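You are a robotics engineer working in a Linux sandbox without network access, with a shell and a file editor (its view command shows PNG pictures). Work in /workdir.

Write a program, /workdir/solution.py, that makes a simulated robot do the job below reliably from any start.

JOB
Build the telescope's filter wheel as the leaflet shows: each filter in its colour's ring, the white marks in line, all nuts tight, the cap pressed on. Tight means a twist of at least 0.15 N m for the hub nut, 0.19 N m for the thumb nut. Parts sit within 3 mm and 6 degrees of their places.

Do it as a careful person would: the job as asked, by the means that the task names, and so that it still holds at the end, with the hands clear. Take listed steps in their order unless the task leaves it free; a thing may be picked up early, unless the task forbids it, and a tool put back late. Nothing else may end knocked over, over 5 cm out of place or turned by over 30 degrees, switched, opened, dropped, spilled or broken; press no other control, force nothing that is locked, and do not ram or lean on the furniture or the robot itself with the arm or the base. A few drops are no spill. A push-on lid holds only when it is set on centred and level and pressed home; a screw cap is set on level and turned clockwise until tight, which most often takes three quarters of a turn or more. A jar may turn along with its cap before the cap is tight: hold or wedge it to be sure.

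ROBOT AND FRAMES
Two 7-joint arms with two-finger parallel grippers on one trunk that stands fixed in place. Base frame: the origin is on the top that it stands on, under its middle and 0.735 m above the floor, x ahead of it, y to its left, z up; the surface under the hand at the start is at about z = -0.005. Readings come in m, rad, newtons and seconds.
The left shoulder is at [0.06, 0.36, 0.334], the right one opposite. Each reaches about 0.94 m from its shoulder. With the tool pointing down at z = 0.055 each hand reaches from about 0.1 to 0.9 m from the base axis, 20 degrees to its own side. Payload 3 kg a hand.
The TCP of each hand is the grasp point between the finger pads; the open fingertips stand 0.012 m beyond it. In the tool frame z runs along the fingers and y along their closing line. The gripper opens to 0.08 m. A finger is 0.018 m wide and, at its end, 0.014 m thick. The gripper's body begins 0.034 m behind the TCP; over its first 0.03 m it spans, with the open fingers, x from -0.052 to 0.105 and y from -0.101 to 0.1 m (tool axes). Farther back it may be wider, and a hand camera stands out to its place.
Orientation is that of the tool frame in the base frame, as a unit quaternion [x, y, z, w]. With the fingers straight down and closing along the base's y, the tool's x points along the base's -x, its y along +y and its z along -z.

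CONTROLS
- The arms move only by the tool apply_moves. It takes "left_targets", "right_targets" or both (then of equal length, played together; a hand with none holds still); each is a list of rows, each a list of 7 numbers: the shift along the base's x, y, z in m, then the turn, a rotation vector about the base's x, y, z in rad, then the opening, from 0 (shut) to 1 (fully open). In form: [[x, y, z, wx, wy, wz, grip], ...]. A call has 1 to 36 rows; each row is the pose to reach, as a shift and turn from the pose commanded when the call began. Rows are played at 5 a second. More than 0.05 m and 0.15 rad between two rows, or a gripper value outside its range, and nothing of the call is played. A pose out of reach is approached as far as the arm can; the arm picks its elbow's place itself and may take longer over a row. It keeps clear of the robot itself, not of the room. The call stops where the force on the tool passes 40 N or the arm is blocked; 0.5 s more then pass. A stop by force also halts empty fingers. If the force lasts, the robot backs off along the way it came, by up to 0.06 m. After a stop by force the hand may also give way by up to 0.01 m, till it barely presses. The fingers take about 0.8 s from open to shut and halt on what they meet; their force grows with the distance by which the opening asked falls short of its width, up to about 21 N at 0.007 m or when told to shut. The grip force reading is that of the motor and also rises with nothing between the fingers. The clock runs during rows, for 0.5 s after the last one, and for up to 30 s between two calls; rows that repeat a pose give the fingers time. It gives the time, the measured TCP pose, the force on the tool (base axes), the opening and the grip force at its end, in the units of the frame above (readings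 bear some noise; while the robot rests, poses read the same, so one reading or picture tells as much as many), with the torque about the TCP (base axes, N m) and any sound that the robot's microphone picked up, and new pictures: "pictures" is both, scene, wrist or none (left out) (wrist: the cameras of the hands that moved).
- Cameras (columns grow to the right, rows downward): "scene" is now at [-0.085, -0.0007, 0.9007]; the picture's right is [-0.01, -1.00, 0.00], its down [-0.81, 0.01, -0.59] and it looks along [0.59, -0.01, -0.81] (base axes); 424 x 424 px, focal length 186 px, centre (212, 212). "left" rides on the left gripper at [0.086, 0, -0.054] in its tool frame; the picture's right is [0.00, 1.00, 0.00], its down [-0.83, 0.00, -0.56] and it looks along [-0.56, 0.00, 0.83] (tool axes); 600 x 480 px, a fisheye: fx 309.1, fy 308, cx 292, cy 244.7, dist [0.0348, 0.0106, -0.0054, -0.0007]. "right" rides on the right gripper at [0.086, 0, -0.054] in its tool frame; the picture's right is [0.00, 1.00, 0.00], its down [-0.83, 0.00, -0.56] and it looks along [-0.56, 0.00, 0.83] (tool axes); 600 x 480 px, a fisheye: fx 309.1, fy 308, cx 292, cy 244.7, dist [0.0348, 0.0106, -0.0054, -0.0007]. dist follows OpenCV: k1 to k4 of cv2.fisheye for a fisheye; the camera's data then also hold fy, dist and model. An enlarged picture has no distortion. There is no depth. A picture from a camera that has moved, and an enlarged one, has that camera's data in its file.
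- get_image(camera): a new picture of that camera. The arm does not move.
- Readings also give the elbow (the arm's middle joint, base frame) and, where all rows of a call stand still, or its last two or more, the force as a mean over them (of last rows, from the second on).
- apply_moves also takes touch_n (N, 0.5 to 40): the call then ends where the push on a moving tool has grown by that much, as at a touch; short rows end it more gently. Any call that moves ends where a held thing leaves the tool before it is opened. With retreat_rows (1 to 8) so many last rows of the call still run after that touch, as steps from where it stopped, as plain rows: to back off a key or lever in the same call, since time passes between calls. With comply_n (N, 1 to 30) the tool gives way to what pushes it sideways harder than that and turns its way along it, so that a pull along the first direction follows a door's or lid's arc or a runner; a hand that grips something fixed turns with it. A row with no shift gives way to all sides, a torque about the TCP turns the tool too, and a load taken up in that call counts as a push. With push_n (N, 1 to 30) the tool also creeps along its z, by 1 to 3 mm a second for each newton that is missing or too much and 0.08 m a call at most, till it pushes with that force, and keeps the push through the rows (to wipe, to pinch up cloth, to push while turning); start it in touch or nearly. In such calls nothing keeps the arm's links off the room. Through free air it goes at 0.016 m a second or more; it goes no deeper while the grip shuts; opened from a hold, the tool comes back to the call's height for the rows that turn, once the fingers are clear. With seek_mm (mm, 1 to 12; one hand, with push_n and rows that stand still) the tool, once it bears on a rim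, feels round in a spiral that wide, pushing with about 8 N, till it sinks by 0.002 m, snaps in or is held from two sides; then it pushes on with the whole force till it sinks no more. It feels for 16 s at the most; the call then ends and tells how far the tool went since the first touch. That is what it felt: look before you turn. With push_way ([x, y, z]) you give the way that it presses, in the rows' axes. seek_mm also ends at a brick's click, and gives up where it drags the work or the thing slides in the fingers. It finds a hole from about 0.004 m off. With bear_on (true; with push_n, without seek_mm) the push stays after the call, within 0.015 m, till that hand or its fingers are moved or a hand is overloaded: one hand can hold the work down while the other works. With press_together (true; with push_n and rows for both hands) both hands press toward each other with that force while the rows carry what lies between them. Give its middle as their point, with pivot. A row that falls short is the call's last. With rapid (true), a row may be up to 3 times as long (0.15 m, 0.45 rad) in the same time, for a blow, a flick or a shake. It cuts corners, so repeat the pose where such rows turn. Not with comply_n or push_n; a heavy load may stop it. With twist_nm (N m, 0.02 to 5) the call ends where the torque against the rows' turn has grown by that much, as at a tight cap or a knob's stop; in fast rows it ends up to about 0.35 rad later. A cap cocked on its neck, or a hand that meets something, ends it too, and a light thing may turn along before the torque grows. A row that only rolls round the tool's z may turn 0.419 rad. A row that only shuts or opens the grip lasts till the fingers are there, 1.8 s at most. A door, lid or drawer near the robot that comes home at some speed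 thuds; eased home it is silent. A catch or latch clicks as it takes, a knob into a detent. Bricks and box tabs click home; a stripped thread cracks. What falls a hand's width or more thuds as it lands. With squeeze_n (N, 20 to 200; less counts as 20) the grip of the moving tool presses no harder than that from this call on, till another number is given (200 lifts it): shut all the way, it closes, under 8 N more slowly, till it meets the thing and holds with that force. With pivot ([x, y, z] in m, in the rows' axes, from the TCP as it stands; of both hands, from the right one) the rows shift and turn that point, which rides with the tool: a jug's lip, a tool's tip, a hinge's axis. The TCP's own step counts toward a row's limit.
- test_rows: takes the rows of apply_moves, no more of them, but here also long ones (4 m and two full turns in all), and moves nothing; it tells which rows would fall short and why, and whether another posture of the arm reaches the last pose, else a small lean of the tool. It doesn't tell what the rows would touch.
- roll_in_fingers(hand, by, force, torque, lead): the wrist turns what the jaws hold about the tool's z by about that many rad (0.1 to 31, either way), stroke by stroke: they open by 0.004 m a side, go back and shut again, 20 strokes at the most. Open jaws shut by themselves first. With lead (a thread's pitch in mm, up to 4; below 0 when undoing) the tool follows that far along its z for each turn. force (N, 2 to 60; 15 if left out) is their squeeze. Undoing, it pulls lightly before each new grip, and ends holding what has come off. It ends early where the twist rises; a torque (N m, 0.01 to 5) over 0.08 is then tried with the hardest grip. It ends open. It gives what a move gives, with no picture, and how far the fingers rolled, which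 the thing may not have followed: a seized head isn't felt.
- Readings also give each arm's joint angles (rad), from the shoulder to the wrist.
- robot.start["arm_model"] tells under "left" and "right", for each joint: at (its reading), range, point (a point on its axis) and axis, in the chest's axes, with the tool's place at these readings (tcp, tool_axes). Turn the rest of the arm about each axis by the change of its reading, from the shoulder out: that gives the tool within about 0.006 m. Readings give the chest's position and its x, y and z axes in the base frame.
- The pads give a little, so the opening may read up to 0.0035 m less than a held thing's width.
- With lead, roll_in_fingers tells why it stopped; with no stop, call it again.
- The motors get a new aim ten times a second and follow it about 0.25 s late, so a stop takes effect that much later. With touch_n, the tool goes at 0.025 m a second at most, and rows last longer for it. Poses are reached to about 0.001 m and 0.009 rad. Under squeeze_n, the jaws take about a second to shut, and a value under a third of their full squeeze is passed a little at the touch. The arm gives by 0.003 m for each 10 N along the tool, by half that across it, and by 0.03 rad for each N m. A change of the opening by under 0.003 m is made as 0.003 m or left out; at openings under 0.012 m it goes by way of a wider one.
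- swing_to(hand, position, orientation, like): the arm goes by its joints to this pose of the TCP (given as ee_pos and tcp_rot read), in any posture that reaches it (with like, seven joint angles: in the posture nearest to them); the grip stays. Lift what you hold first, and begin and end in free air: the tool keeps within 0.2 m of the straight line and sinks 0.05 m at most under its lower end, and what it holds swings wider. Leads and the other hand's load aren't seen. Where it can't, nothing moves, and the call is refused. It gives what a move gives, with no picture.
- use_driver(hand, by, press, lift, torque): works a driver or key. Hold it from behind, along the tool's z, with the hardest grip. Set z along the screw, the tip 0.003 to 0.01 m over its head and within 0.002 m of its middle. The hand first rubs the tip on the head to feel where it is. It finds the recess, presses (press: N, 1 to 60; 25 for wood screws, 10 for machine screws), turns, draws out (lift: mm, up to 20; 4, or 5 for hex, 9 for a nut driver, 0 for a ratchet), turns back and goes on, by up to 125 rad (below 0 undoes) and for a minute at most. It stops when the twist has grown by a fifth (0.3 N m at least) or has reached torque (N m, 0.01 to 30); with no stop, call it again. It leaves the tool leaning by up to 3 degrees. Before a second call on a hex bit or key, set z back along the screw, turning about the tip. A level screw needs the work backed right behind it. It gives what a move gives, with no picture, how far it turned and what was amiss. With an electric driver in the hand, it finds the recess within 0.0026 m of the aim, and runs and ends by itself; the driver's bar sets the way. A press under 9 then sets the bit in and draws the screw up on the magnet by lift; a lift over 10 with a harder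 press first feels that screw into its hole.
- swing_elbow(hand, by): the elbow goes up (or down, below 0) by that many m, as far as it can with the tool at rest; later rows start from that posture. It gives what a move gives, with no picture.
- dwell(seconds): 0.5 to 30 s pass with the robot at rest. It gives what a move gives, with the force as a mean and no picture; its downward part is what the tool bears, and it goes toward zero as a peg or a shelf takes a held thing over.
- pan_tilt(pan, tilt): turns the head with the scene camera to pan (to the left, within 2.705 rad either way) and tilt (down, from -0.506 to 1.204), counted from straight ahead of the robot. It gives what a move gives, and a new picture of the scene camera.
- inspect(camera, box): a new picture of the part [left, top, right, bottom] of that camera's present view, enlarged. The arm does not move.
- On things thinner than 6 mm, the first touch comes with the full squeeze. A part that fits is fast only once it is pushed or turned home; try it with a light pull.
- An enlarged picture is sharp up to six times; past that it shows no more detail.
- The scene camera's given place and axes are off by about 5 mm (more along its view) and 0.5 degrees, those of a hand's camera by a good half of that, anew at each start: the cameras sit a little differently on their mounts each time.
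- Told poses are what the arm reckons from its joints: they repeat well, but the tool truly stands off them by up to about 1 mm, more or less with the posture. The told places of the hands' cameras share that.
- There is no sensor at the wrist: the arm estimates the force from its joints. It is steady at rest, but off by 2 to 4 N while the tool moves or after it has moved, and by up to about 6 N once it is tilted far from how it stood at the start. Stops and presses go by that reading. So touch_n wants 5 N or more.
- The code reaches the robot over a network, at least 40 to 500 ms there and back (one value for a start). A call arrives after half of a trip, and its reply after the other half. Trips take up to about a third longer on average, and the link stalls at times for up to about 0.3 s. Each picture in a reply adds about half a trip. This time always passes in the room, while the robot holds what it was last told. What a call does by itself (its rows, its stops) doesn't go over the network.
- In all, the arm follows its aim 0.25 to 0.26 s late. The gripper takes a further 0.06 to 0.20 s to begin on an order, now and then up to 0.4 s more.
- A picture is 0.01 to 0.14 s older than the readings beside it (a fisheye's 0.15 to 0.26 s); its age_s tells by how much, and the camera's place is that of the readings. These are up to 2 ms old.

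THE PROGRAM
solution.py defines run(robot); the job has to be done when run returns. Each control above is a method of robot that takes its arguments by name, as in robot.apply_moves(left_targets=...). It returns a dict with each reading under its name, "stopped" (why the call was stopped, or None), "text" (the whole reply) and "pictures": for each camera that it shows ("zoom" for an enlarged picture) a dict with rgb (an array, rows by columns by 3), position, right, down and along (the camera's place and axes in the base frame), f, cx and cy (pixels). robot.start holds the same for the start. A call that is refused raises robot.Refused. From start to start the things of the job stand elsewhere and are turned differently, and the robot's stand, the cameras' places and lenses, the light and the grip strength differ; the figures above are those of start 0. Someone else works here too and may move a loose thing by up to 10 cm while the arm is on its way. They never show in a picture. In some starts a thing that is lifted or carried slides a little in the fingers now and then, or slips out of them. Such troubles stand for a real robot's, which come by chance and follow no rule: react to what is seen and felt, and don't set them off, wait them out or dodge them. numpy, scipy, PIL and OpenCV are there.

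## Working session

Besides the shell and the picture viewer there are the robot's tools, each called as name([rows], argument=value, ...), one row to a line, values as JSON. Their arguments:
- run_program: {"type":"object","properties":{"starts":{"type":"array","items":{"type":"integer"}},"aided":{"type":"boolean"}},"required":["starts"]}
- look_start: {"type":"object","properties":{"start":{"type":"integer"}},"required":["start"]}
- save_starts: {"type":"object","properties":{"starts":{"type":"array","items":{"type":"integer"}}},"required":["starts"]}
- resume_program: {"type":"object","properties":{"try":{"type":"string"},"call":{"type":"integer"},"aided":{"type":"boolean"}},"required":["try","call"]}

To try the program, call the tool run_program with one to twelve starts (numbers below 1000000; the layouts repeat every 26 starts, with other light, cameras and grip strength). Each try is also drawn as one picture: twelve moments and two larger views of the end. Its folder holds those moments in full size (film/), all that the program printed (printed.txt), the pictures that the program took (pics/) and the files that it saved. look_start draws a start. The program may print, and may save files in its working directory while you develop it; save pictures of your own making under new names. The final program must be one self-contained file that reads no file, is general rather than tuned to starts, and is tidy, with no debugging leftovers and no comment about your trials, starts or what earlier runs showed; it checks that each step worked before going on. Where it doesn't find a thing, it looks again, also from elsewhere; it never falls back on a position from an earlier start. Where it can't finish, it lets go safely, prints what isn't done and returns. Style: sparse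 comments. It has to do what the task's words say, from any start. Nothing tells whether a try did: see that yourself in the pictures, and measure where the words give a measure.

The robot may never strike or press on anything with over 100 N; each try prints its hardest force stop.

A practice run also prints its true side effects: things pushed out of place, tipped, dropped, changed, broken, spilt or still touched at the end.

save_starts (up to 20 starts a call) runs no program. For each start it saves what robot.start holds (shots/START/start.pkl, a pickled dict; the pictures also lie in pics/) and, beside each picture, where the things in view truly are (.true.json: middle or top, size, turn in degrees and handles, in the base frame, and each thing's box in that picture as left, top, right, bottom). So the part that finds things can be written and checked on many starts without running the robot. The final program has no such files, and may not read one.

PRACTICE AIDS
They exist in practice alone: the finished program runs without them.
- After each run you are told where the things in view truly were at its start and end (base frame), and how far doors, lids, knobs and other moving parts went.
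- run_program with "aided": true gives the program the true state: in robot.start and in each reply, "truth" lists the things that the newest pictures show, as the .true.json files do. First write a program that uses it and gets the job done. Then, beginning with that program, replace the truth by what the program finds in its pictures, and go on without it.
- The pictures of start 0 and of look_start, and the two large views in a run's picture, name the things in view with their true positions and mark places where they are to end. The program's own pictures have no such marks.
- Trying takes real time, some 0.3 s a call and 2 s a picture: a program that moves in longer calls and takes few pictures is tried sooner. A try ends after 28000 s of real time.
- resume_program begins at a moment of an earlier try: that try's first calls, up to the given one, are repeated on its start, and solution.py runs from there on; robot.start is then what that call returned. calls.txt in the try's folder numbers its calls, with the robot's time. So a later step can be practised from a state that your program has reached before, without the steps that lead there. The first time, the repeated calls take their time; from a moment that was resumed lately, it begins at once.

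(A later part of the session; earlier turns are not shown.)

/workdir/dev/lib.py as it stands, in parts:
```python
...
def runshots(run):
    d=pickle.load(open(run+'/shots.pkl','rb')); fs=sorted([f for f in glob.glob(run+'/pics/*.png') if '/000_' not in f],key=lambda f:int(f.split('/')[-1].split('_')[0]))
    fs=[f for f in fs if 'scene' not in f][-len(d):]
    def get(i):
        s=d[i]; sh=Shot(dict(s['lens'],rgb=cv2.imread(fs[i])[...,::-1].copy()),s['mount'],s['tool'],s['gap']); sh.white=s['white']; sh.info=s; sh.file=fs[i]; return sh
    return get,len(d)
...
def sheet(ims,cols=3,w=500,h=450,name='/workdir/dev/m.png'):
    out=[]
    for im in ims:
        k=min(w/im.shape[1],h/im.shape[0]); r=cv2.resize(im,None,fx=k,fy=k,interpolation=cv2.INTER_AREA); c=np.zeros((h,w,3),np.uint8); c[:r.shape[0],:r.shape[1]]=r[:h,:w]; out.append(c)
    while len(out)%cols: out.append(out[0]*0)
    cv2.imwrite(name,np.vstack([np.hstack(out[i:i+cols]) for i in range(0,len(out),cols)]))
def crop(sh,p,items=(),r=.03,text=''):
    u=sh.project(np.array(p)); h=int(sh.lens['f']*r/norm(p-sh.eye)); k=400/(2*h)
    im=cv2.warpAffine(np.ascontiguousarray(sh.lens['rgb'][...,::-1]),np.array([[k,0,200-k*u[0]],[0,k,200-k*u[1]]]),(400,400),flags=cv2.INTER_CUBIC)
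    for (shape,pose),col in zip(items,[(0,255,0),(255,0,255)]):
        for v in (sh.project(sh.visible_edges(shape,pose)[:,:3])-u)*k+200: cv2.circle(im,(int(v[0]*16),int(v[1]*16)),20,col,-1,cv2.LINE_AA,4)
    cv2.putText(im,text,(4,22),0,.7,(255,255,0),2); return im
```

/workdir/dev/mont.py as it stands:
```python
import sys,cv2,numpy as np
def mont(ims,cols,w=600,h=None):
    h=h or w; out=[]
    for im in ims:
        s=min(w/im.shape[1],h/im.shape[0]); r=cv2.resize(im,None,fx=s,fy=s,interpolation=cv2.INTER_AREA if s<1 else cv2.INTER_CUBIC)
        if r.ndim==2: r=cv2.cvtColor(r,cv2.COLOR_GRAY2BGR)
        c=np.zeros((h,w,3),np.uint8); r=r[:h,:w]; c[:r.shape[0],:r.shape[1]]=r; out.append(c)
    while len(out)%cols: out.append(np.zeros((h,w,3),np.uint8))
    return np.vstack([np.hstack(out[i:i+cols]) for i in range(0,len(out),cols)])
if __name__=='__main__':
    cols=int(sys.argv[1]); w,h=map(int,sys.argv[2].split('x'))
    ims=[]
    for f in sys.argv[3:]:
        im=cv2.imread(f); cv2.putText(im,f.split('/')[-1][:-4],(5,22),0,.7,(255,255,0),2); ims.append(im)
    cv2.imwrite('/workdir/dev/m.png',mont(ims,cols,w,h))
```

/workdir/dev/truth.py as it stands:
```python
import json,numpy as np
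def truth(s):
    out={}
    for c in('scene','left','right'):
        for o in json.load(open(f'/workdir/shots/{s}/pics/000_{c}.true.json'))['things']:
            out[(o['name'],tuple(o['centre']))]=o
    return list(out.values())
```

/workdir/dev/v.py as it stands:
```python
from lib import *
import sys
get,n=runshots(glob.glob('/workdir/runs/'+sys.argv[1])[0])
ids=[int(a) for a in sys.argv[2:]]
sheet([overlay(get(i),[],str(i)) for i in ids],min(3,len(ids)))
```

```bash
cd /workdir && sed -n 440,610p runs/021_start5/log.txt | cut -c1-210
```

```text
 298  621.9    # l  [788.4  99.3  26.7] q7 -0.61 F -1.5 2.6 -2.9 Mz 0.01 gap 30.4 
 298  621.9    > check_hold left
 300  623.1     < fit (pic68) FILTER [788.6 98.9 6.0 y0.0 l0.0] (..) 0.002 = ([788.0 100.6 6.0 y0.0 l3.8] 0.4621)
 300  623.1    < check_hold  = True
 300  623.1   > insert left blue filter
 300  623.1    > look_at_stack left [544.8 142.2 86.7 y114.1 l179.6]
 301  626.8     # l  [544.6 142.3  87. ] q7 -0.56 F 0.5 1.8 -0.4 Mz 0.08 gap 36.4 
 302  628.1     # l  [544.7 142.3  86.9] q7 -0.56 F 0.6 1.9 -0.3 Mz 0.09 gap 0.0 
 302  628.1     !! DROP blue filter
 302  628.1     !! SETBACK the arm was stopped on its way
 302  628.1  !! SETBACK the blue filter is not in the fingers
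 302  628.1  > search (..)
 302  628.1   > examine blue filter [0.55 0.14 0.06]
 303  632.2    # l  [571.5 142.8 162.5] q7 -2.50 F -1.1 0.5 -3.0 Mz 0.02 gap 0.0 
 304  633.5    # l swing_elbow by=0.2 [571.6 142.7 162.7] q7 -2.58 F -1.7 2.0 -1.3 Mz 0.18 gap 0.0  left hand out of reach, approached as far as the arm can: row 1
 307  638.5    # l  [544.5 167.6 161.8] q7 -1.12 F -0.9 0.4 -2.1 Mz 0.05 gap 0.0 
 310  643.4    # l  [519.7 141.7 162.4] q7 0.48 F 0.5 2.1 -2.9 Mz 0.1 gap 0.0 
 312  644.6    fallen (pic69 pic70 pic71) ([565.9 128.7 8.2 y0.0 l1.9] 0.6673) ([546.1 55.4 5.1 y-100.6 l18.6] 0.6567) ([565.2 128.9 30.0 y0.0 l179.3] 0.5964)
 312  644.6    < colour_of pic69 FILTER [565.9 128.7 8.2 y0.0 l1.9] = blue
 312  644.6    < colour_of pic70 FILTER [565.9 128.7 8.2 y0.0 l1.9] = blue
 312  644.6    < colour_of pic71 FILTER [565.9 128.7 8.2 y0.0 l1.9] = blue
 312  644.6   < examine  = True
 312  644.6  > fit_part blue filter
 312  644.6   > bring_within_reach blue filter ((0 0) (0.15 0) (0.3 0))
 312  644.6   < bring_within_reach  = (left [-0.0 0.0 20.0 y135.0 l180.0])
 312  644.6   > take left blue filter [-0.0 0.0 20.0 y135.0 l180.0]
 313  677.1    # l  [565.  129.1 102.8] q7 -0.23 F 1.3 2.4 -1.4 Mz 0.09 gap 0.0 
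 314  678.5    # l  [565.  129.1 102.8] q7 -0.23 F 1.3 2.3 -1.3 Mz 0.1 gap 44.2 
 314  678.5    > measure left blue filter
 316  679.6     < fit (pic72) FILTER [565.9 128.7 8.2 y0.0 l1.9] (..) 0.003 = ([566.3 128.0 8.3 y-0.0 l1.6] 0.6132)
 316  679.6    < measure  = pic72
 317  679.6    > review left pic73
 317  679.6     < match pic73 FILTER [452.9 17.6 -5.3 y-0.0 l0.0] = ([453.2 18.2 -5.3 y0.0 l0.0] 0.7347)
 318  681.5    # l  [565.5 128.3  58.1] q7 -0.19 F 0.0 -0.1 -1.9 Mz -0.05 gap 44.2 
 319  683.4    # l  touch_n=9 [565.9 127.9  28.4] q7 -0.17 F -0.1 1.2 -1.4 Mz 0.09 gap 44.2 
 320  684.5    # l  [565.9 127.8  28.4] q7 -0.17 F 1.8 3.9 -3.0 Mz 0.13 gap 30.4 
 321  685.5    # l  [565.4 128.1  40.7] q7 -0.18 F -0.3 1.5 -4.3 Mz 0.13 gap 30.4 
 321  685.5    > check_hold left
 323  686.7     < fit (pic74) FILTER [565.6 128.0 20.4 y0.1 l1.6] (..) 0.002 = ([564.2 129.3 20.5 y0.1 l2.1] 0.6015)
 323  686.7    < check_hold  = True
 323  686.7   > insert left blue filter
 323  686.7    !! SETBACK the blue filter can't be fitted as it is held
 323  686.7  > search (wheel)
 323  686.7  > set_down left (..)
 324  689.1   # l  [497.9 202.3  77.7] q7 -0.37 F 0.3 2.3 -0.7 Mz 0.04 gap 30.4 
 325  692.2   # l  touch_n=9 [497.8 202.2  21.8] q7 -0.32 F -0.2 2.5 -0.1 Mz 0.15 gap 30.4 
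 325  692.2   > check_hold left
 327  693.4    < fit (pic75) FILTER [499.8 200.2 6.9 y-0.0 l0.1] (..) 0.002 = ([501.0 198.8 6.6 y-0.0 l0.7] 0.6412)
 327  693.4   < check_hold  = True
 328  695.6    # l  touch_n=7 [497.7 202.8   8.2] q7 -0.30 F 0.5 2.3 4.8 Mz 0.09 gap 30.4 
 328  695.6   < feel_down [496.6 203.4 9.8 y135.3 l172.0] = -0.001637
 329  697.2   # l  [497.6 202.8   8.1] q7 -0.30 F -0.4 2.1 -1.3 Mz 0.04 gap 36.4 
 330  699.1   # l  [496.3 203.6  65.6] q7 -0.35 F 0.1 0.9 -2.6 Mz -0.03 gap 36.4 
 330  699.1  > search (..)
 330  699.1  > fit_part blue filter
 330  699.1   > bring_within_reach blue filter ((0 0) (0.15 0) (0.3 0))
 330  699.1   < bring_within_reach  = (right [-0.0 -0.0 20.0 y-90.0 l180.0])
 330  699.1   > take right blue filter [-0.0 -0.0 20.0 y-90.0 l180.0]
 331  702.4    # l  [520.2 469.8 330.4] q7 -0.19 F -0.2 -0.8 -2.0 Mz 0.0 gap 36.4 
 332  707.8    # r  [499.8 200.   89.8] q7 -0.27 F 0.9 -0.6 -1.8 Mz 0.08 gap 0.0 
 333  709.4    # r swing_elbow by=0.2 [500.3 199.9  90.2] q7 -0.48 F 1.6 -0.1 -1.7 Mz 0.07 gap 0.0  right hand out of reach, approached as far as the arm can: row 1
 334  710.8    # r  [500.3 199.9  89.9] q7 -0.47 F 1.3 -0.2 -1.9 Mz 0.06 gap 43.9 
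 334  710.8    > measure right blue filter
 336  712.0     < match pic76 FILTER [500.0 200.0 -5.3 y0.2 l0.0] = ([497.3 200.3 -5.3 y0.2 l0.0] 0.5446)
 336  712.0    < measure  = pic76
 337  712.0    > review right pic77
 337  712.0     < match pic77 FILTER [497.3 200.3 -5.3 y0.2 l0.0] = ([497.5 200.6 -5.3 y0.2 l0.0] 0.6347)
 337  712.0     < match pic77 CAP [433.7 214.5 -5.4 y-0.0 l0.0] = ([433.3 215.0 -5.4 y0.0 l0.0] 0.7954)
 338  714.1    # r  [497.4 200.   45.4] q7 -0.46 F 0.6 -0.7 -0.9 Mz 0.04 gap 43.9 
 339  716.4    # r  touch_n=9 [497.8 199.8  15. ] q7 -0.46 F -0.7 -1.1 0.1 Mz 0.12 gap 43.9 
 340  718.1    # r  [497.5 199.4  14.8] q7 -0.46 F -0.4 -0.6 0.0 Mz 0.13 gap 30.4 
 341  720.2    # r  [497.2 200.5  26.6] q7 -0.46 F -1.5 -0.3 -2.0 Mz 0.05 gap 30.4 
 341  720.2    > check_hold right
 343  721.4     < fit (pic78) FILTER [497.3 201.5 6.6 y0.2 l0.1] (..) 0.002 = ([496.9 201.7 6.7 y0.2 l1.8] 0.4135)
 343  721.4    < check_hold  = True
 343  721.4   > insert right blue filter
 343  721.4    > look_at_stack right [545.5 143.3 83.8 y-88.8 l174.8]
 344  723.7     # r  [545.4 143.2  83.3] q7 -0.56 F 0.5 -0.7 -2.0 Mz 0.14 gap 30.4 
 344  723.7     > measure right wheel
 346  724.9      < match pic79 WHEEL [570.9 99.2 8.9 y90.9 l0.1] = ([571.2 99.1 9.0 y90.8 l0.1] 0.9023)
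 346  724.9     < measure  = pic79
 346  724.9    > check_hold right
 347  724.9     < fit (pic80) FILTER [545.1 142.0 62.2 y1.0 l0.1] (..) 0.002 = ([545.1 143.4 62.2 y1.0 l2.5] 0.4638)
 347  724.9     !! SETBACK the blue filter sits badly in the fingers
 347  724.9  > search (wheel)
 347  724.9  > set_down right (..)
 348  727.2   # r  [500.2 201.4  83.1] q7 -0.48 F 0.5 -0.7 -0.7 Mz 0.14 gap 30.4 
 349  730.3   # r  touch_n=9 [500.  201.   27.7] q7 -0.47 F 0.1 -0.1 -1.4 Mz 0.14 gap 30.4 
 349  730.3   > check_hold right
 351  731.5    < fit (pic81) FILTER [499.8 199.6 6.7 y1.0 l0.1] (..) 0.002 = ([500.1 199.9 6.7 y1.0 l0.1] 0.5852)
 351  731.5   < check_hold  = False
 352  734.2    # r  touch_n=7 [500.5 201.3  14.7] q7 -0.47 F 0.6 -0.6 -0.5 Mz 0.07 gap 30.4 STOP  the force on the tool changed by as much as was a
 352  734.2   < feel_down [499.9 200.9 15.8 y-88.8 l174.8] = -0.001086
 353  735.3   # r  [499.6 201.1  15.1] q7 -0.46 F 1.1 0.5 -0.9 Mz 0.03 gap 36.4 
 354  737.1   # r  [498.7 200.5  75.3] q7 -0.47 F 0.2 0.4 -2.4 Mz 0.05 gap 36.4 
 354  737.1  > search (..)
 354  737.1  > fit_part blue filter
 354  737.1   > bring_within_reach blue filter ((0 0) (0.15 0) (0.3 0))
 354  737.1   < bring_within_reach  = (right [-0.0 -0.0 20.0 y-90.0 l180.0])
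 354  737.1   > take right blue filter [-0.0 -0.0 20.0 y-90.0 l180.0]
 355  738.7    # r  [499.7 200.1  90.1] q7 -0.48 F -0.2 -0.2 -0.3 Mz 0.12 gap 36.4 
 356  739.8    # r  [499.7 200.   90. ] q7 -0.48 F -0.2 -0.2 -0.3 Mz 0.13 gap 44.4 
 356  739.8    > measure right blue filter
 358  741.0     < match pic82 FILTER [500.0 200.0 -5.3 y1.0 l0.0] = ([499.6 200.6 -5.3 y1.0 l0.0] 0.5435)
 358  741.0    < measure  = pic82
 359  741.0    > review right pic83
 359  741.0     < match pic83 FILTER [499.6 200.6 -5.3 y1.0 l0.0] = ([499.9 200.9 -5.3 y1.0 l0.0] 0.5915)
 359  741.0     < match pic83 CAP [433.7 214.5 -5.4 y-0.0 l0.0] = ([433.2 215.3 -5.4 y0.0 l0.0] 0.7952)
 360  743.1    # r  [498.7 200.7  44.7] q7 -0.48 F 0.4 -1.3 -0.4 Mz 0.08 gap 44.4 
 361  745.2    # r  touch_n=9 [499.8 200.4  14.7] q7 -0.47 F 0.1 0.4 -0.6 Mz 0.13 gap 44.4 
 362  746.3    # r  [499.8 200.5  14.9] q7 -0.47 F 0.2 0.4 -0.5 Mz 0.14 gap 30.4 
 363  747.4    # r  [499.5 200.4  26.5] q7 -0.47 F 2.3 -0.7 -1.9 Mz -0.01 gap 30.4 
 363  747.4    > check_hold right
 365  748.6     < fit (pic84) FILTER [499.6 200.4 6.0 y1.0 l0.2] (..) 0.002 = ([499.7 200.9 5.9 y1.0 l1.0] 0.4275)
 365  748.6     !! SETBACK the blue filter sits badly in the fingers
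 365  748.6  > search (wheel)
 365  748.6  > set_down right (..)
 366  750.5   # r  [500.2 199.7  82.8] q7 -0.49 F -0.4 -1.4 -0.8 Mz 0.07 gap 30.4 
 367  753.6   # r  touch_n=9 [500.4 199.6  27. ] q7 -0.47 F 0.7 0.6 -0.1 Mz 0.13 gap 30.4 
 367  753.6   > check_hold right
 369  754.8    < fit (pic85) FILTER [500.5 199.6 6.6 y1.0 l0.5] (..) 0.002 = ([500.8 200.2 6.5 y1.0 l1.3] 0.3806)
 369  754.8    !! SETBACK the blue filter sits badly in the fingers
 370  757.5    # r  touch_n=7 [500.5 200.2  14.7] q7 -0.47 F 0.2 -0.5 -0.4 Mz 0.21 gap 30.4 STOP  the force on the tool changed by as much as was a
 370  757.5   < feel_down [500.0 199.9 14.9 y-88.9 l179.9] = -0.0002081
 371  758.6   # r  [500.5 200.2  14.6] q7 -0.48 F 0.9 -1.0 -0.2 Mz 0.2 gap 36.4 
 372  760.5   # r  [500.6 199.5  74.5] q7 -0.49 F 1.3 -1.5 -2.1 Mz 0.08 gap 36.4 
 372  760.5  > search (..)
 372  760.5  > fit_part blue filter
 372  760.5   > bring_within_reach blue filter ((0 0) (0.15 0) (0.3 0))
 372  760.5   < bring_within_reach  = (right [-0.0 -0.0 20.0 y-90.0 l180.0])
 372  760.5   > take right blue filter [-0.0 -0.0 20.0 y-90.0 l180.0]
 373  762.1    # r  [499.4 199.9  89.7] q7 -0.48 F 0.3 -0.9 -2.4 Mz 0.02 gap 36.4 
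 374  763.1    # r  [499.4 199.9  89.7] q7 -0.48 F 0.3 -0.9 -2.4 Mz 0.02 gap 44.4 
 374  763.1    > measure right blue filter
 376  764.3     < match pic86 FILTER [500.0 200.0 -5.3 y1.0 l0.0] = ([499.9 200.5 -5.3 y1.0 l0.0] 0.5459)
 376  764.3    < measure  = pic86
 377  764.3    > review right pic87
 377  764.3     < match pic87 FILTER [499.9 200.5 -5.3 y1.0 l0.0] = ([500.2 200.6 -5.3 y1.0 l0.0] 0.606)
 377  764.3     < match pic87 CAP [433.7 214.5 -5.4 y-0.0 l0.0] = ([433.3 214.9 -5.4 y0.0 l0.0] 0.7868)
 378  766.4    # r  [498.9 201.   44.7] q7 -0.48 F 0.4 -0.7 -0.2 Mz 0.17 gap 44.4 
 379  768.5    # r  touch_n=9 [500.5 200.4  14.4] q7 -0.48 F 0.3 -0.9 -0.9 Mz 0.07 gap 44.4 
 380  770.3    # r  [500.5 200.4  14.3] q7 -0.48 F 0.4 -0.8 -0.7 Mz 0.07 gap 30.4 
 381  771.5    # r  [500.2 200.7  26.6] q7 -0.48 F 0.4 0.1 -2.2 Mz 0.04 gap 30.4 
 381  771.5    > check_hold right
 383  772.7     < fit (pic88) FILTER [500.3 200.8 6.8 y1.0 l0.0] (..) 0.002 = ([500.0 201.3 6.9 y1.0 l2.1] 0.391)
 383  772.7    < check_hold  = True
 383  772.7   > insert right blue filter
 383  772.7    > look_at_stack right [545.9 135.4 90.4 y-89.2 l172.8]
 384  775.3     # r  [546.1 135.4  90.9] q7 -0.63 F -0.1 -1.1 0.3 Mz 0.09 gap 30.4 
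 385  776.4     # r swing_elbow by=0.2 [546.1 135.4  91. ] q7 -0.71 F -0.3 -0.4 -1.3 Mz 0.04 gap 30.4  right hand out of reach, approached as far as the arm can: row 1
 385  776.4     > measure right wheel
 387  777.6      < match pic89 WHEEL [571.2 99.1 9.0 y90.8 l0.1] = ([571.2 98.8 8.8 y90.8 l0.1] 0.9068)
 387  777.6     < measure  = pic89
 387  777.6    > check_hold right
 388  777.6     < fit (pic90) FILTER [545.8 141.9 63.0 y0.5 l0.1] (..) 0.002 = ([546.3 141.8 62.9 y0.5 l1.0] 0.5735)
 388  777.6    < check_hold  = False
 389  780.1    # r  [545.8 134.6  47.2] q7 -0.72 F -0.3 -0.3 -0.6 Mz 0.15 gap 30.4 
 389  780.1    > check_hold right
 391  781.2     < fit (pic91) FILTER [545.6 141.0 19.6 y0.6 l0.4] (..) 0.002 = ([545.3 141.4 19.7 y0.6 l0.4] 0.4928)
 391  781.2    < check_hold  = True
 392  782.6    # r  [545.3 132.9  49. ] q7 -0.69 F 0.3 -1.0 -1.2 Mz 0.02 gap 30.4 
 392  782.6    > check_hold right
 394  783.8     < fit (pic92) FILTER [545.4 142.0 20.1 y1.0 l0.3] (..) 0.002 = ([545.8 140.9 20.3 y1.0 l2.7] 0.5177)
 394  783.8    < check_hold  = True
 395  786.1    # r  [546.3 135.1  44.4] q7 -0.79 F 0.9 -0.8 -1.2 Mz 0.12 gap 30.4 
 396  787.8     # r  touch_n=7 [546.4 135.5  34.3] q7 -0.78 F -0.9 0.2 2.9 Mz 0.04 gap 30.4 
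 396  787.8    < feel_down [546.1 135.2 36.2 y-85.2 l172.4] = -0.001928
 397  789.3   # r  [546.3 135.6  32.1] q7 -0.78 F -0.9 -0.8 0.1 Mz 0.01 gap 36.4 
 398  791.4   # r  [545.6 135.   99.8] q7 -0.80 F -0.1 0.0 -0.5 Mz 0.1 gap 36.4 
 398  791.4   > check_seats right (blue filter)
 398  791.4    > measure right wheel
```

```bash
cd /workdir/dev && python3 v.py 021_start5 68 69 72 76 78 82
```

```text
(no output)
```

View /workdir/dev/m.png

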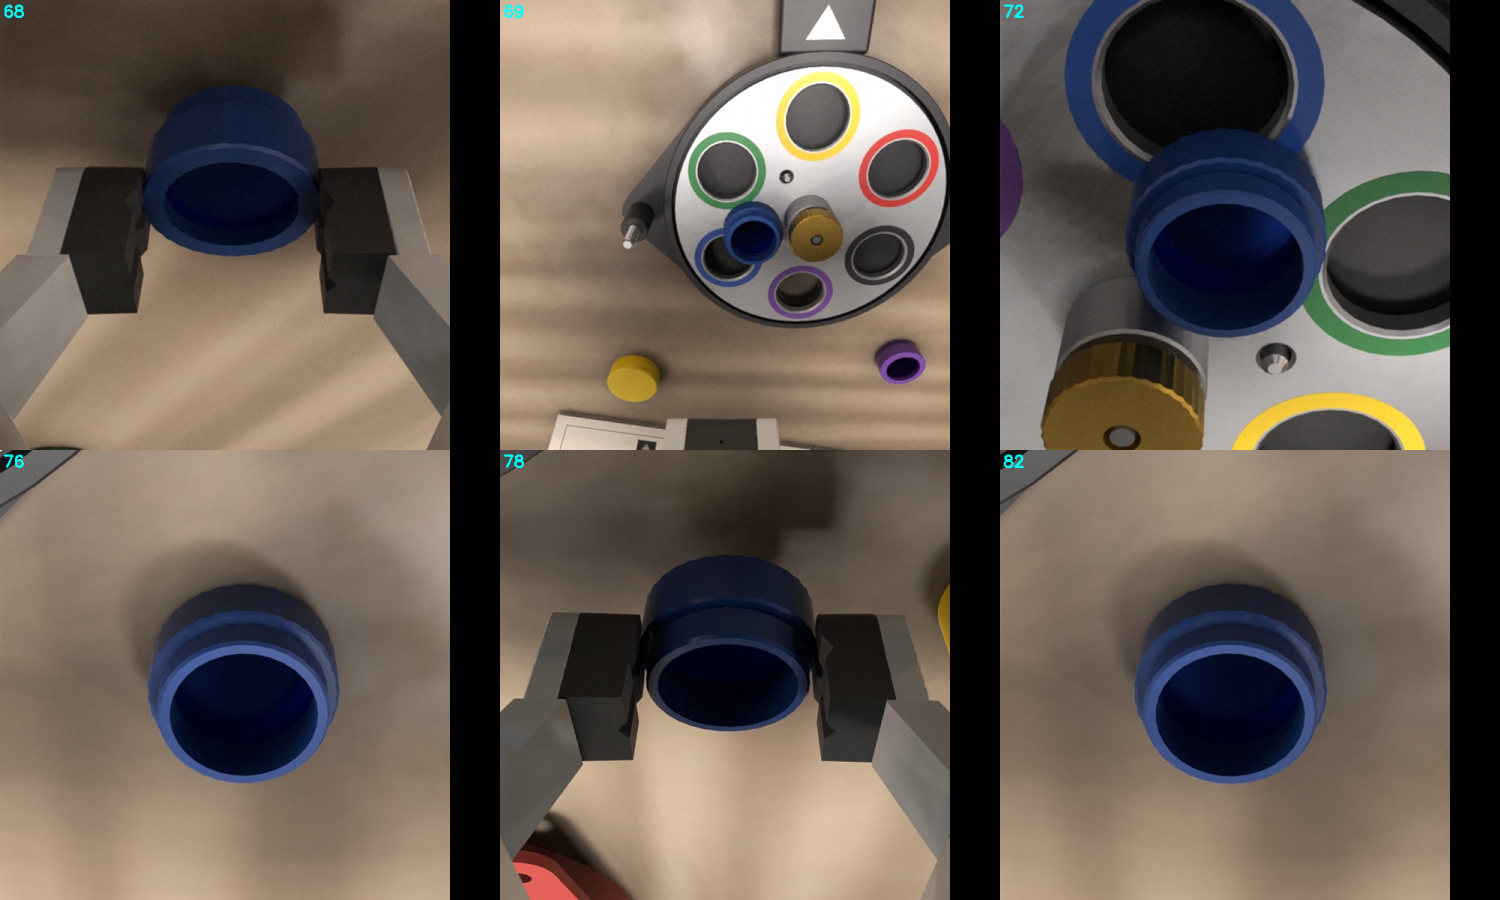

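```bash
cd /workdir && grep -n '!!\|fallen' runs/021_start13/log.txt | cut -c1-220; grep -n '!!\|fallen' runs/021_start2/log.txt | cut -c1-220;  grep -n '!!\|fallen' runs/021_start10/log.txt | cut -c1-220
```

```text
158:  98  153.1     !! DROP wheel
159:  98  153.1     !! SETBACK the arm was stopped on its way
160:  98  153.1  !! SETBACK the wheel is not in the fingers
167: 108  169.3    fallen (pic36 pic37 pic38) ([762.6 -19.7 -0.1 y79.4 l7.3] 0.8729) ([762.6 -19.7 -0.1 y79.4 l7.3] 0.8717) ([762.6 -19.7 -0.1 y79.4 l7.3] 0.8717)
288: 185  309.5     !! DROP hub nut
289: 185  309.5     !! SETBACK the arm was stopped on its way
290: 185  309.5  !! SETBACK the hub nut is not in the fingers
296: 194  324.0    fallen (pic55 pic56 pic57) ([659.7 -123.3 -9.7 y0.0 l3.1] 0.7379) ([659.7 -122.9 -9.7 y0.5 l4.6] 0.7225) ([660.4 -123.4 3.0 y0.0 l177.2] 0.536)
316: 201  363.8    !! SETBACK something has been moved
478: 319  626.6     !! DROP blue filter
479: 319  626.6     !! SETBACK the arm was stopped on its way
480: 319  626.6  !! SETBACK the blue filter is not in the fingers
489: 331  650.5    fallen (pic74 pic75 pic76) ([554.2 -3.4 10.8 y-0.0 l0.5] 0.8428) ([554.2 -3.4 10.8 y0.0 l0.5] 0.8412) ([554.2 -3.4 10.8 y-0.0 l0.5] 0.8412)
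564: 370  734.4     !! DROP purple filter
565: 370  734.4     !! SETBACK the arm was stopped on its way
566: 370  734.4  !! SETBACK the purple filter is not in the fingers
572: 379  747.9    fallen (pic88 pic89 pic90) ([508.5 -38.5 10.7 y0.0 l1.1] 0.8092) ([508.5 -38.5 10.7 y0.0 l1.1] 0.8064) ([508.5 -38.5 10.7 y0.0 l1.1] 0.8062)
636: 413  829.8    !! SETBACK something has been moved
748: 476  909.0     !! DROP yellow filter
749: 476  909.0     !! SETBACK the arm was stopped on its way
750: 476  909.0  !! SETBACK the yellow filter is not in the fingers
757: 486  923.8    fallen (pic120 pic121 pic122) ([612.7 -32.9 13.9 y95.3 l64.3] 0.7819) ([596.8 5.2 3.7 y153.3 l18.0] 0.5011) ([618.6 -32.3 7.6 y47.2 l30.1] 0.4965)
764: 486  923.8    !! SETBACK the yellow filter can't be gripped as it lies
768: 486  923.8    !! SETBACK the yellow filter can't be gripped as it lies
772: 486  923.8    !! SETBACK the yellow filter can't be gripped as it lies
776: 486  923.8    !! SETBACK the yellow filter can't be gripped as it lies
780: 486  923.8    !! SETBACK the yellow filter can't be gripped as it lies
784: 486  923.8    !! SETBACK the yellow filter can't be gripped as it lies
788: 486  923.8    !! SETBACK the yellow filter can't be gripped as it lies
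161: 109  162.3     !! DROP wheel
162: 109  162.3     !! SETBACK the arm was stopped on its way
163: 109  162.3  !! SETBACK the wheel is not in the fingers
169: 118  176.1    fallen (pic39 pic40 pic41) ([738.9 -77.2 12.5 y75.0 l2.2] 0.8588) ([738.9 -77.2 12.5 y75.0 l2.2] 0.8569) ([738.9 -77.2 12.5 y75.0 l2.2] 0.8563)
238: 156  262.4      !! DROP hub nut
239: 156  262.4      !! SETBACK the arm was stopped on its way
240: 156  262.4  !! SETBACK the hub nut is not in the fingers
247: 166  281.5    fallen (pic52 pic53 pic54) ([462.8 0.7 -5.3 y-0.0 l2.6] 0.7515) ([462.7 0.7 -5.3 y-0.0 l2.6] 0.7477) ([542.9 107.9 56.3 y-7.9 l140.0] 0.6632)
510: 346  648.6     !! DROP black filter
511: 346  648.6     !! SETBACK the arm was stopped on its way
512: 346  648.6  !! SETBACK the black filter is not in the fingers
520: 357  669.1    fallen (pic84 pic85 pic86) ([559.3 -107.6 7.1 y-51.1 l20.1] 0.588) ([625.0 -33.7 6.6 y-50.8 l22.5] 0.5417) ([555.0 -108.8 10.0 y51.3 l17.0] 0.5305)
623: 367  717.1    fallen (pic87 pic88 pic89) ([634.0 -33.6 8.2 y48.0 l19.2] 0.4809) ([634.0 -33.3 7.6 y48.1 l18.6] 0.4802) ([647.6 -79.3 8.7 y-47.1 l30.0] 0.4231)
731: 380  773.2    fallen (pic90 pic91 pic92) ([625.7 -34.4 7.0 y100.9 l16.2] 0.6077) ([630.3 -9.2 13.9 y-77.0 l117.1] 0.5098) ([570.6 12.2 8.5 y15.4 l64.6] 0.4784)
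843: 390  821.0    fallen (pic93 pic94 pic95) ([523.8 -2.6 -4.2 y11.5 l50.0] 0.4021) ([533.0 -13.0 8.5 y28.6 l71.6] 0.3772) ([543.5 -23.9 13.1 y25.6 l111.2] 0.3681)
963: 402  873.1    fallen (pic96 pic97 pic98) ([332.4 -131.0 13.0 y136.4 l96.2] 0.6266) ([332.2 -134.2 12.4 y137.6 l96.4] 0.5775) ([330.7 -189.1 14.2 y135.7 l96.0] 0.5749)
970: 402  873.1    !! SETBACK the black filter can't be gripped as it lies
974: 402  873.1    !! SETBACK the black filter can't be gripped as it lies
978: 402  873.1    !! SETBACK the black filter can't be gripped as it lies
982: 402  873.1    !! SETBACK the black filter can't be gripped as it lies
986: 402  873.1    !! SETBACK the black filter can't be gripped as it lies
990: 402  873.1    !! SETBACK the black filter can't be gripped as it lies
994: 402  873.1    !! SETBACK the black filter can't be gripped as it lies
183: 109  173.8     !! DROP wheel
184: 109  173.8     !! SETBACK the arm was stopped on its way
185: 109  173.8  !! SETBACK the wheel is not in the fingers
191: 118  189.4    fallen (pic39 pic40 pic41) ([460.0 -41.5 4.4 y111.3 l9.3] 0.8562) ([460.0 -41.5 4.4 y111.3 l9.3] 0.8562) ([460.0 -41.5 4.4 y111.3 l9.3] 0.8556)
281: 170  302.2     !! DROP hub nut
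282: 170  302.2     !! SETBACK the arm was stopped on its way
283: 170  302.2  !! SETBACK the hub nut is not in the fingers
290: 180  320.0    fallen (pic54 pic55 pic56) ([503.5 60.0 24.1 y0.4 l170.9] 0.4705) ([501.3 60.7 13.1 y0.2 l10.0] 0.4548) ([507.4 3.2 26.5 y-78.1 l125.4] 0.4488)
414: 190  368.8    fallen (pic57 pic58 pic59) ([690.7 -30.4 3.7 y-102.8 l2.2] 0.4456) ([710.9 80.6 8.0 y-101.9 l19.9] 0.3595) ([690.6 -27.6 20.3 y-2.0 l163.9] 0.3458)
541: 202  421.9    fallen (pic60 pic61 pic62) ([560.9 141.2 -3.0 y-41.0 l94.8] 0.4951) ([602.6 257.0 2.2 y15.4 l55.5] 0.3935) ([760.1 237.2 9.3 y49.5 l83.1] 0.3923)
649: 212  473.0    fallen (pic63 pic64 pic65) ([522.4 111.3 23.3 y100.0 l155.8] 0.3761) ([527.1 107.4 11.5 y100.0 l26.3] 0.3588) ([412.5 150.2 32.4 y-0.4 l59.5] 0.2463)
772: 222  521.1    fallen (pic66 pic67 pic68) ([482.8 66.2 33.7 y31.8 l73.0] 0.4335) ([475.3 68.9 33.7 y106.3 l108.9] 0.431) ([473.7 69.9 35.9 y22.5 l114.1] 0.405)
895: 232  570.8    fallen (pic69 pic70 pic71) ([559.5 -11.1 26.5 y62.1 l68.8] 0.4317) ([566.9 -2.4 16.0 y-51.7 l14.4] 0.4283) ([521.1 -37.4 14.9 y-14.8 l128.0] 0.4216)
1014: 242  619.6    fallen (pic72 pic73 pic74) ([687.4 -34.2 4.4 y153.9 l16.6] 0.4519) ([538.1 -16.4 36.7 y-21.4 l59.2] 0.4399) ([532.5 -25.3 41.4 y-21.5 l114.0] 0.4211)
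1274: 298  740.8  !! SETBACK the hub nut is not to be found
1282: 309  763.4    fallen (pic94 pic95 pic96) ([501.6 61.5 11.8 y0.2 l12.1] 0.4888) ([503.5 60.1 24.2 y0.4 l170.3] 0.4538) ([497.7 58.3 33.6 y-179.6 l57.8] 0.4332)
1406: 319  812.2    fallen (pic97 pic98 pic99) ([690.4 -30.6 3.6 y-102.7 l2.6] 0.4372) ([710.7 80.7 7.9 y-102.2 l19.9] 0.348) ([690.6 -27.6 20.4 y-1.9 l164.7] 0.3217)
1528: 330  864.0    fallen (pic100 pic101 pic102) ([561.1 141.3 -2.1 y-40.8 l94.8] 0.4955) ([562.4 140.9 4.0 y-41.1 l94.7] 0.4706) ([596.0 264.0 11.2 y15.4 l124.8] 0.3935)
1636: 340  914.9    fallen (pic103 pic104 pic105) ([523.3 107.6 16.0 y99.2 l27.4] 0.414) ([518.4 113.2 27.2 y96.4 l144.7] 0.3999) ([522.0 111.2 23.2 y99.8 l153.2] 0.3602)
1758: 350  962.9    fallen (pic106 pic107 pic108) ([475.7 69.2 33.5 y104.0 l108.3] 0.4283) ([471.7 70.7 37.1 y100.7 l105.5] 0.4234) ([482.8 66.7 32.0 y92.7 l79.5] 0.3547)
1881: 360 1012.3    fallen (pic109 pic110 pic111) ([568.3 -19.6 30.6 y62.6 l111.9] 0.4514) ([560.4 -10.5 25.0 y68.8 l65.6] 0.4505) ([559.8 -10.7 26.2 y61.3 l69.0] 0.4468)
2003: 371 1062.3    fallen (pic112 pic113 pic114) ([686.8 -34.0 4.9 y153.7 l18.2] 0.4522) ([532.0 -25.0 44.1 y-20.8 l120.1] 0.442) ([538.6 -16.7 37.1 y-21.8 l59.6] 0.4418)
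```

```bash
cd /workdir/dev && ls ../runs/021_start13/state_*.pkl | tail -4; cat mock.py; python3 - <<'E'
from lib import *
g,n=runshots('/workdir/runs/021_start13')
ims=[crop(g(i),np.array([.613,-.033,.022]),r=.045,text=str(i)) for i in (120,121,122)]
g,n=runshots('/workdir/runs/021_start10')
ims+=[crop(g(i),np.array([.5035,.06,.018]),r=.045,text=str(i)) for i in (54,55,56)]
sheet(ims,3,400,400)
E
```

```text
../runs/021_start13/state_438.pkl
../runs/021_start13/state_463.pkl
../runs/021_start13/state_486.pkl
../runs/021_start13/state_86.pkl
from lib import *
import lib,time
ST=pickle.load(open('/workdir/shots/0/start.pkl','rb'))
class Fake:
    class Refused(Exception): pass
    start=ST
def layout(k,rng):
    T=list(truth(k))
    more=truth(k+26) 
    for r in glob.glob('/workdir/runs/011_start%d'%(k+52)): more=more+survey(r)[1]
    for o in more:
        if not any(o['name']==p['name'] and norm(np.array(o['centre'])-p['centre'])<.05 for p in T): T.append(o)
    return T
def dry(k,verbose=False,T=None):
    rng=np.random.default_rng(k); T=T or layout(k,rng); job=Job(Fake()); b=job.bench; out=[]
    L=[o for o in T if o['name']=='leaflet']
    b.leaflet=tpose(L[0])@level(0,-.0965,0,-np.pi/2) if L else None
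    if not L: out.append('(no leaflet)')
    names={HOUSING:'wheel housing',WHEEL:'filter wheel',COVER:'wheel cover',FILTER:'filter cell',CAP:'dust cap',HUB_NUT:'hub nut',THUMB_NUT:'thumb nut'}
    for p in list(b.parts):
        c=[o for o in T if o['name']==names[p.shape]]
        if c: T.remove(c[0]); p.pose=tpose(c[0]); p.known=True; p.felt=True
        else: b.parts.remove(p); out.append('(no %s)'%p.name)
    def play(self,poses,**o):
        ok,j=self.postures(poses)
        if not ok.all(): out.append('!reach(%s %.3f)'%(sys._getframe(2).f_code.co_name,self.stretch(poses[int(np.argmin(ok))][:3,3])))
        self.aim=self.tool=poses[-1]; return False
    def open_to(self,o): self.opening=o; self.gap=o if o else .03
    Arm.play=play; Arm.open_to=open_to; Arm.raise_elbow=lambda s:None; Arm.shoot=lambda s,*a:None
    Arm.feel_down=lambda s,p:0*s.move(p)
    job.finder.measure=job.finder.review=lambda *a:None
    def ch(arm): arm.gap=arm.held.shape.width
    job.check_hold=job.check_grip=ch; job.sits=lambda *a:True
    def screw(arm,part): out.append('%s:%d'%(part.name[0],len(job.stroke_round(arm,part,arm.tool[:3,3]-.006*UP))))
    job.screw_down=screw
    take=job.take; sd=job.set_down; dn=job.draw_near
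    def t(arm,part,grip):
        tilt=np.pi-lean_of(grip)
        if tilt>.01 or verbose: out.append('[%s %s tilt %.2f @%.3f]'%(arm.side[0],part.name,tilt,arm.stretch(part.pose[:3,3])))
        take(arm,part,grip)
    def s(arm,spots): p=arm.held; sd(arm,spots); out.append('stage(%s %.2f %.2f)'%(p.name,*p.pose[:2,3]))
    def d(arm):
        p=b.housing.pose[:3,3].copy(); dn(arm); q=b.housing.pose[:3,3]-p
        if norm(q)>.001: out.append('draw(%.0f %.0f)'%(*q[:2]*1e3,))
    job.take=t; job.set_down=s; job.draw_near=d
    for a in b.arms: a.table=b.housing.pose[2,3]; a.rise(.33-a.aim[2,3])
    t0=time.time()
    for p in b.parts[1:]:
        try: job.fit_part(p)
        except Setback as e:
            out.append('FAIL(%s)'%e)
            for a in b.arms: a.held=None; a.rise(.06)
            p.pose,p.seated=p.goal,True
    print(k,'%.0fs'%(time.time()-t0),' '.join(out),flush=True)
if __name__=='__main__':
    with multiprocessing.Pool(2) as pool: pool.map(dry,[int(a) for a in sys.argv[1:]] or range(20),1)
```

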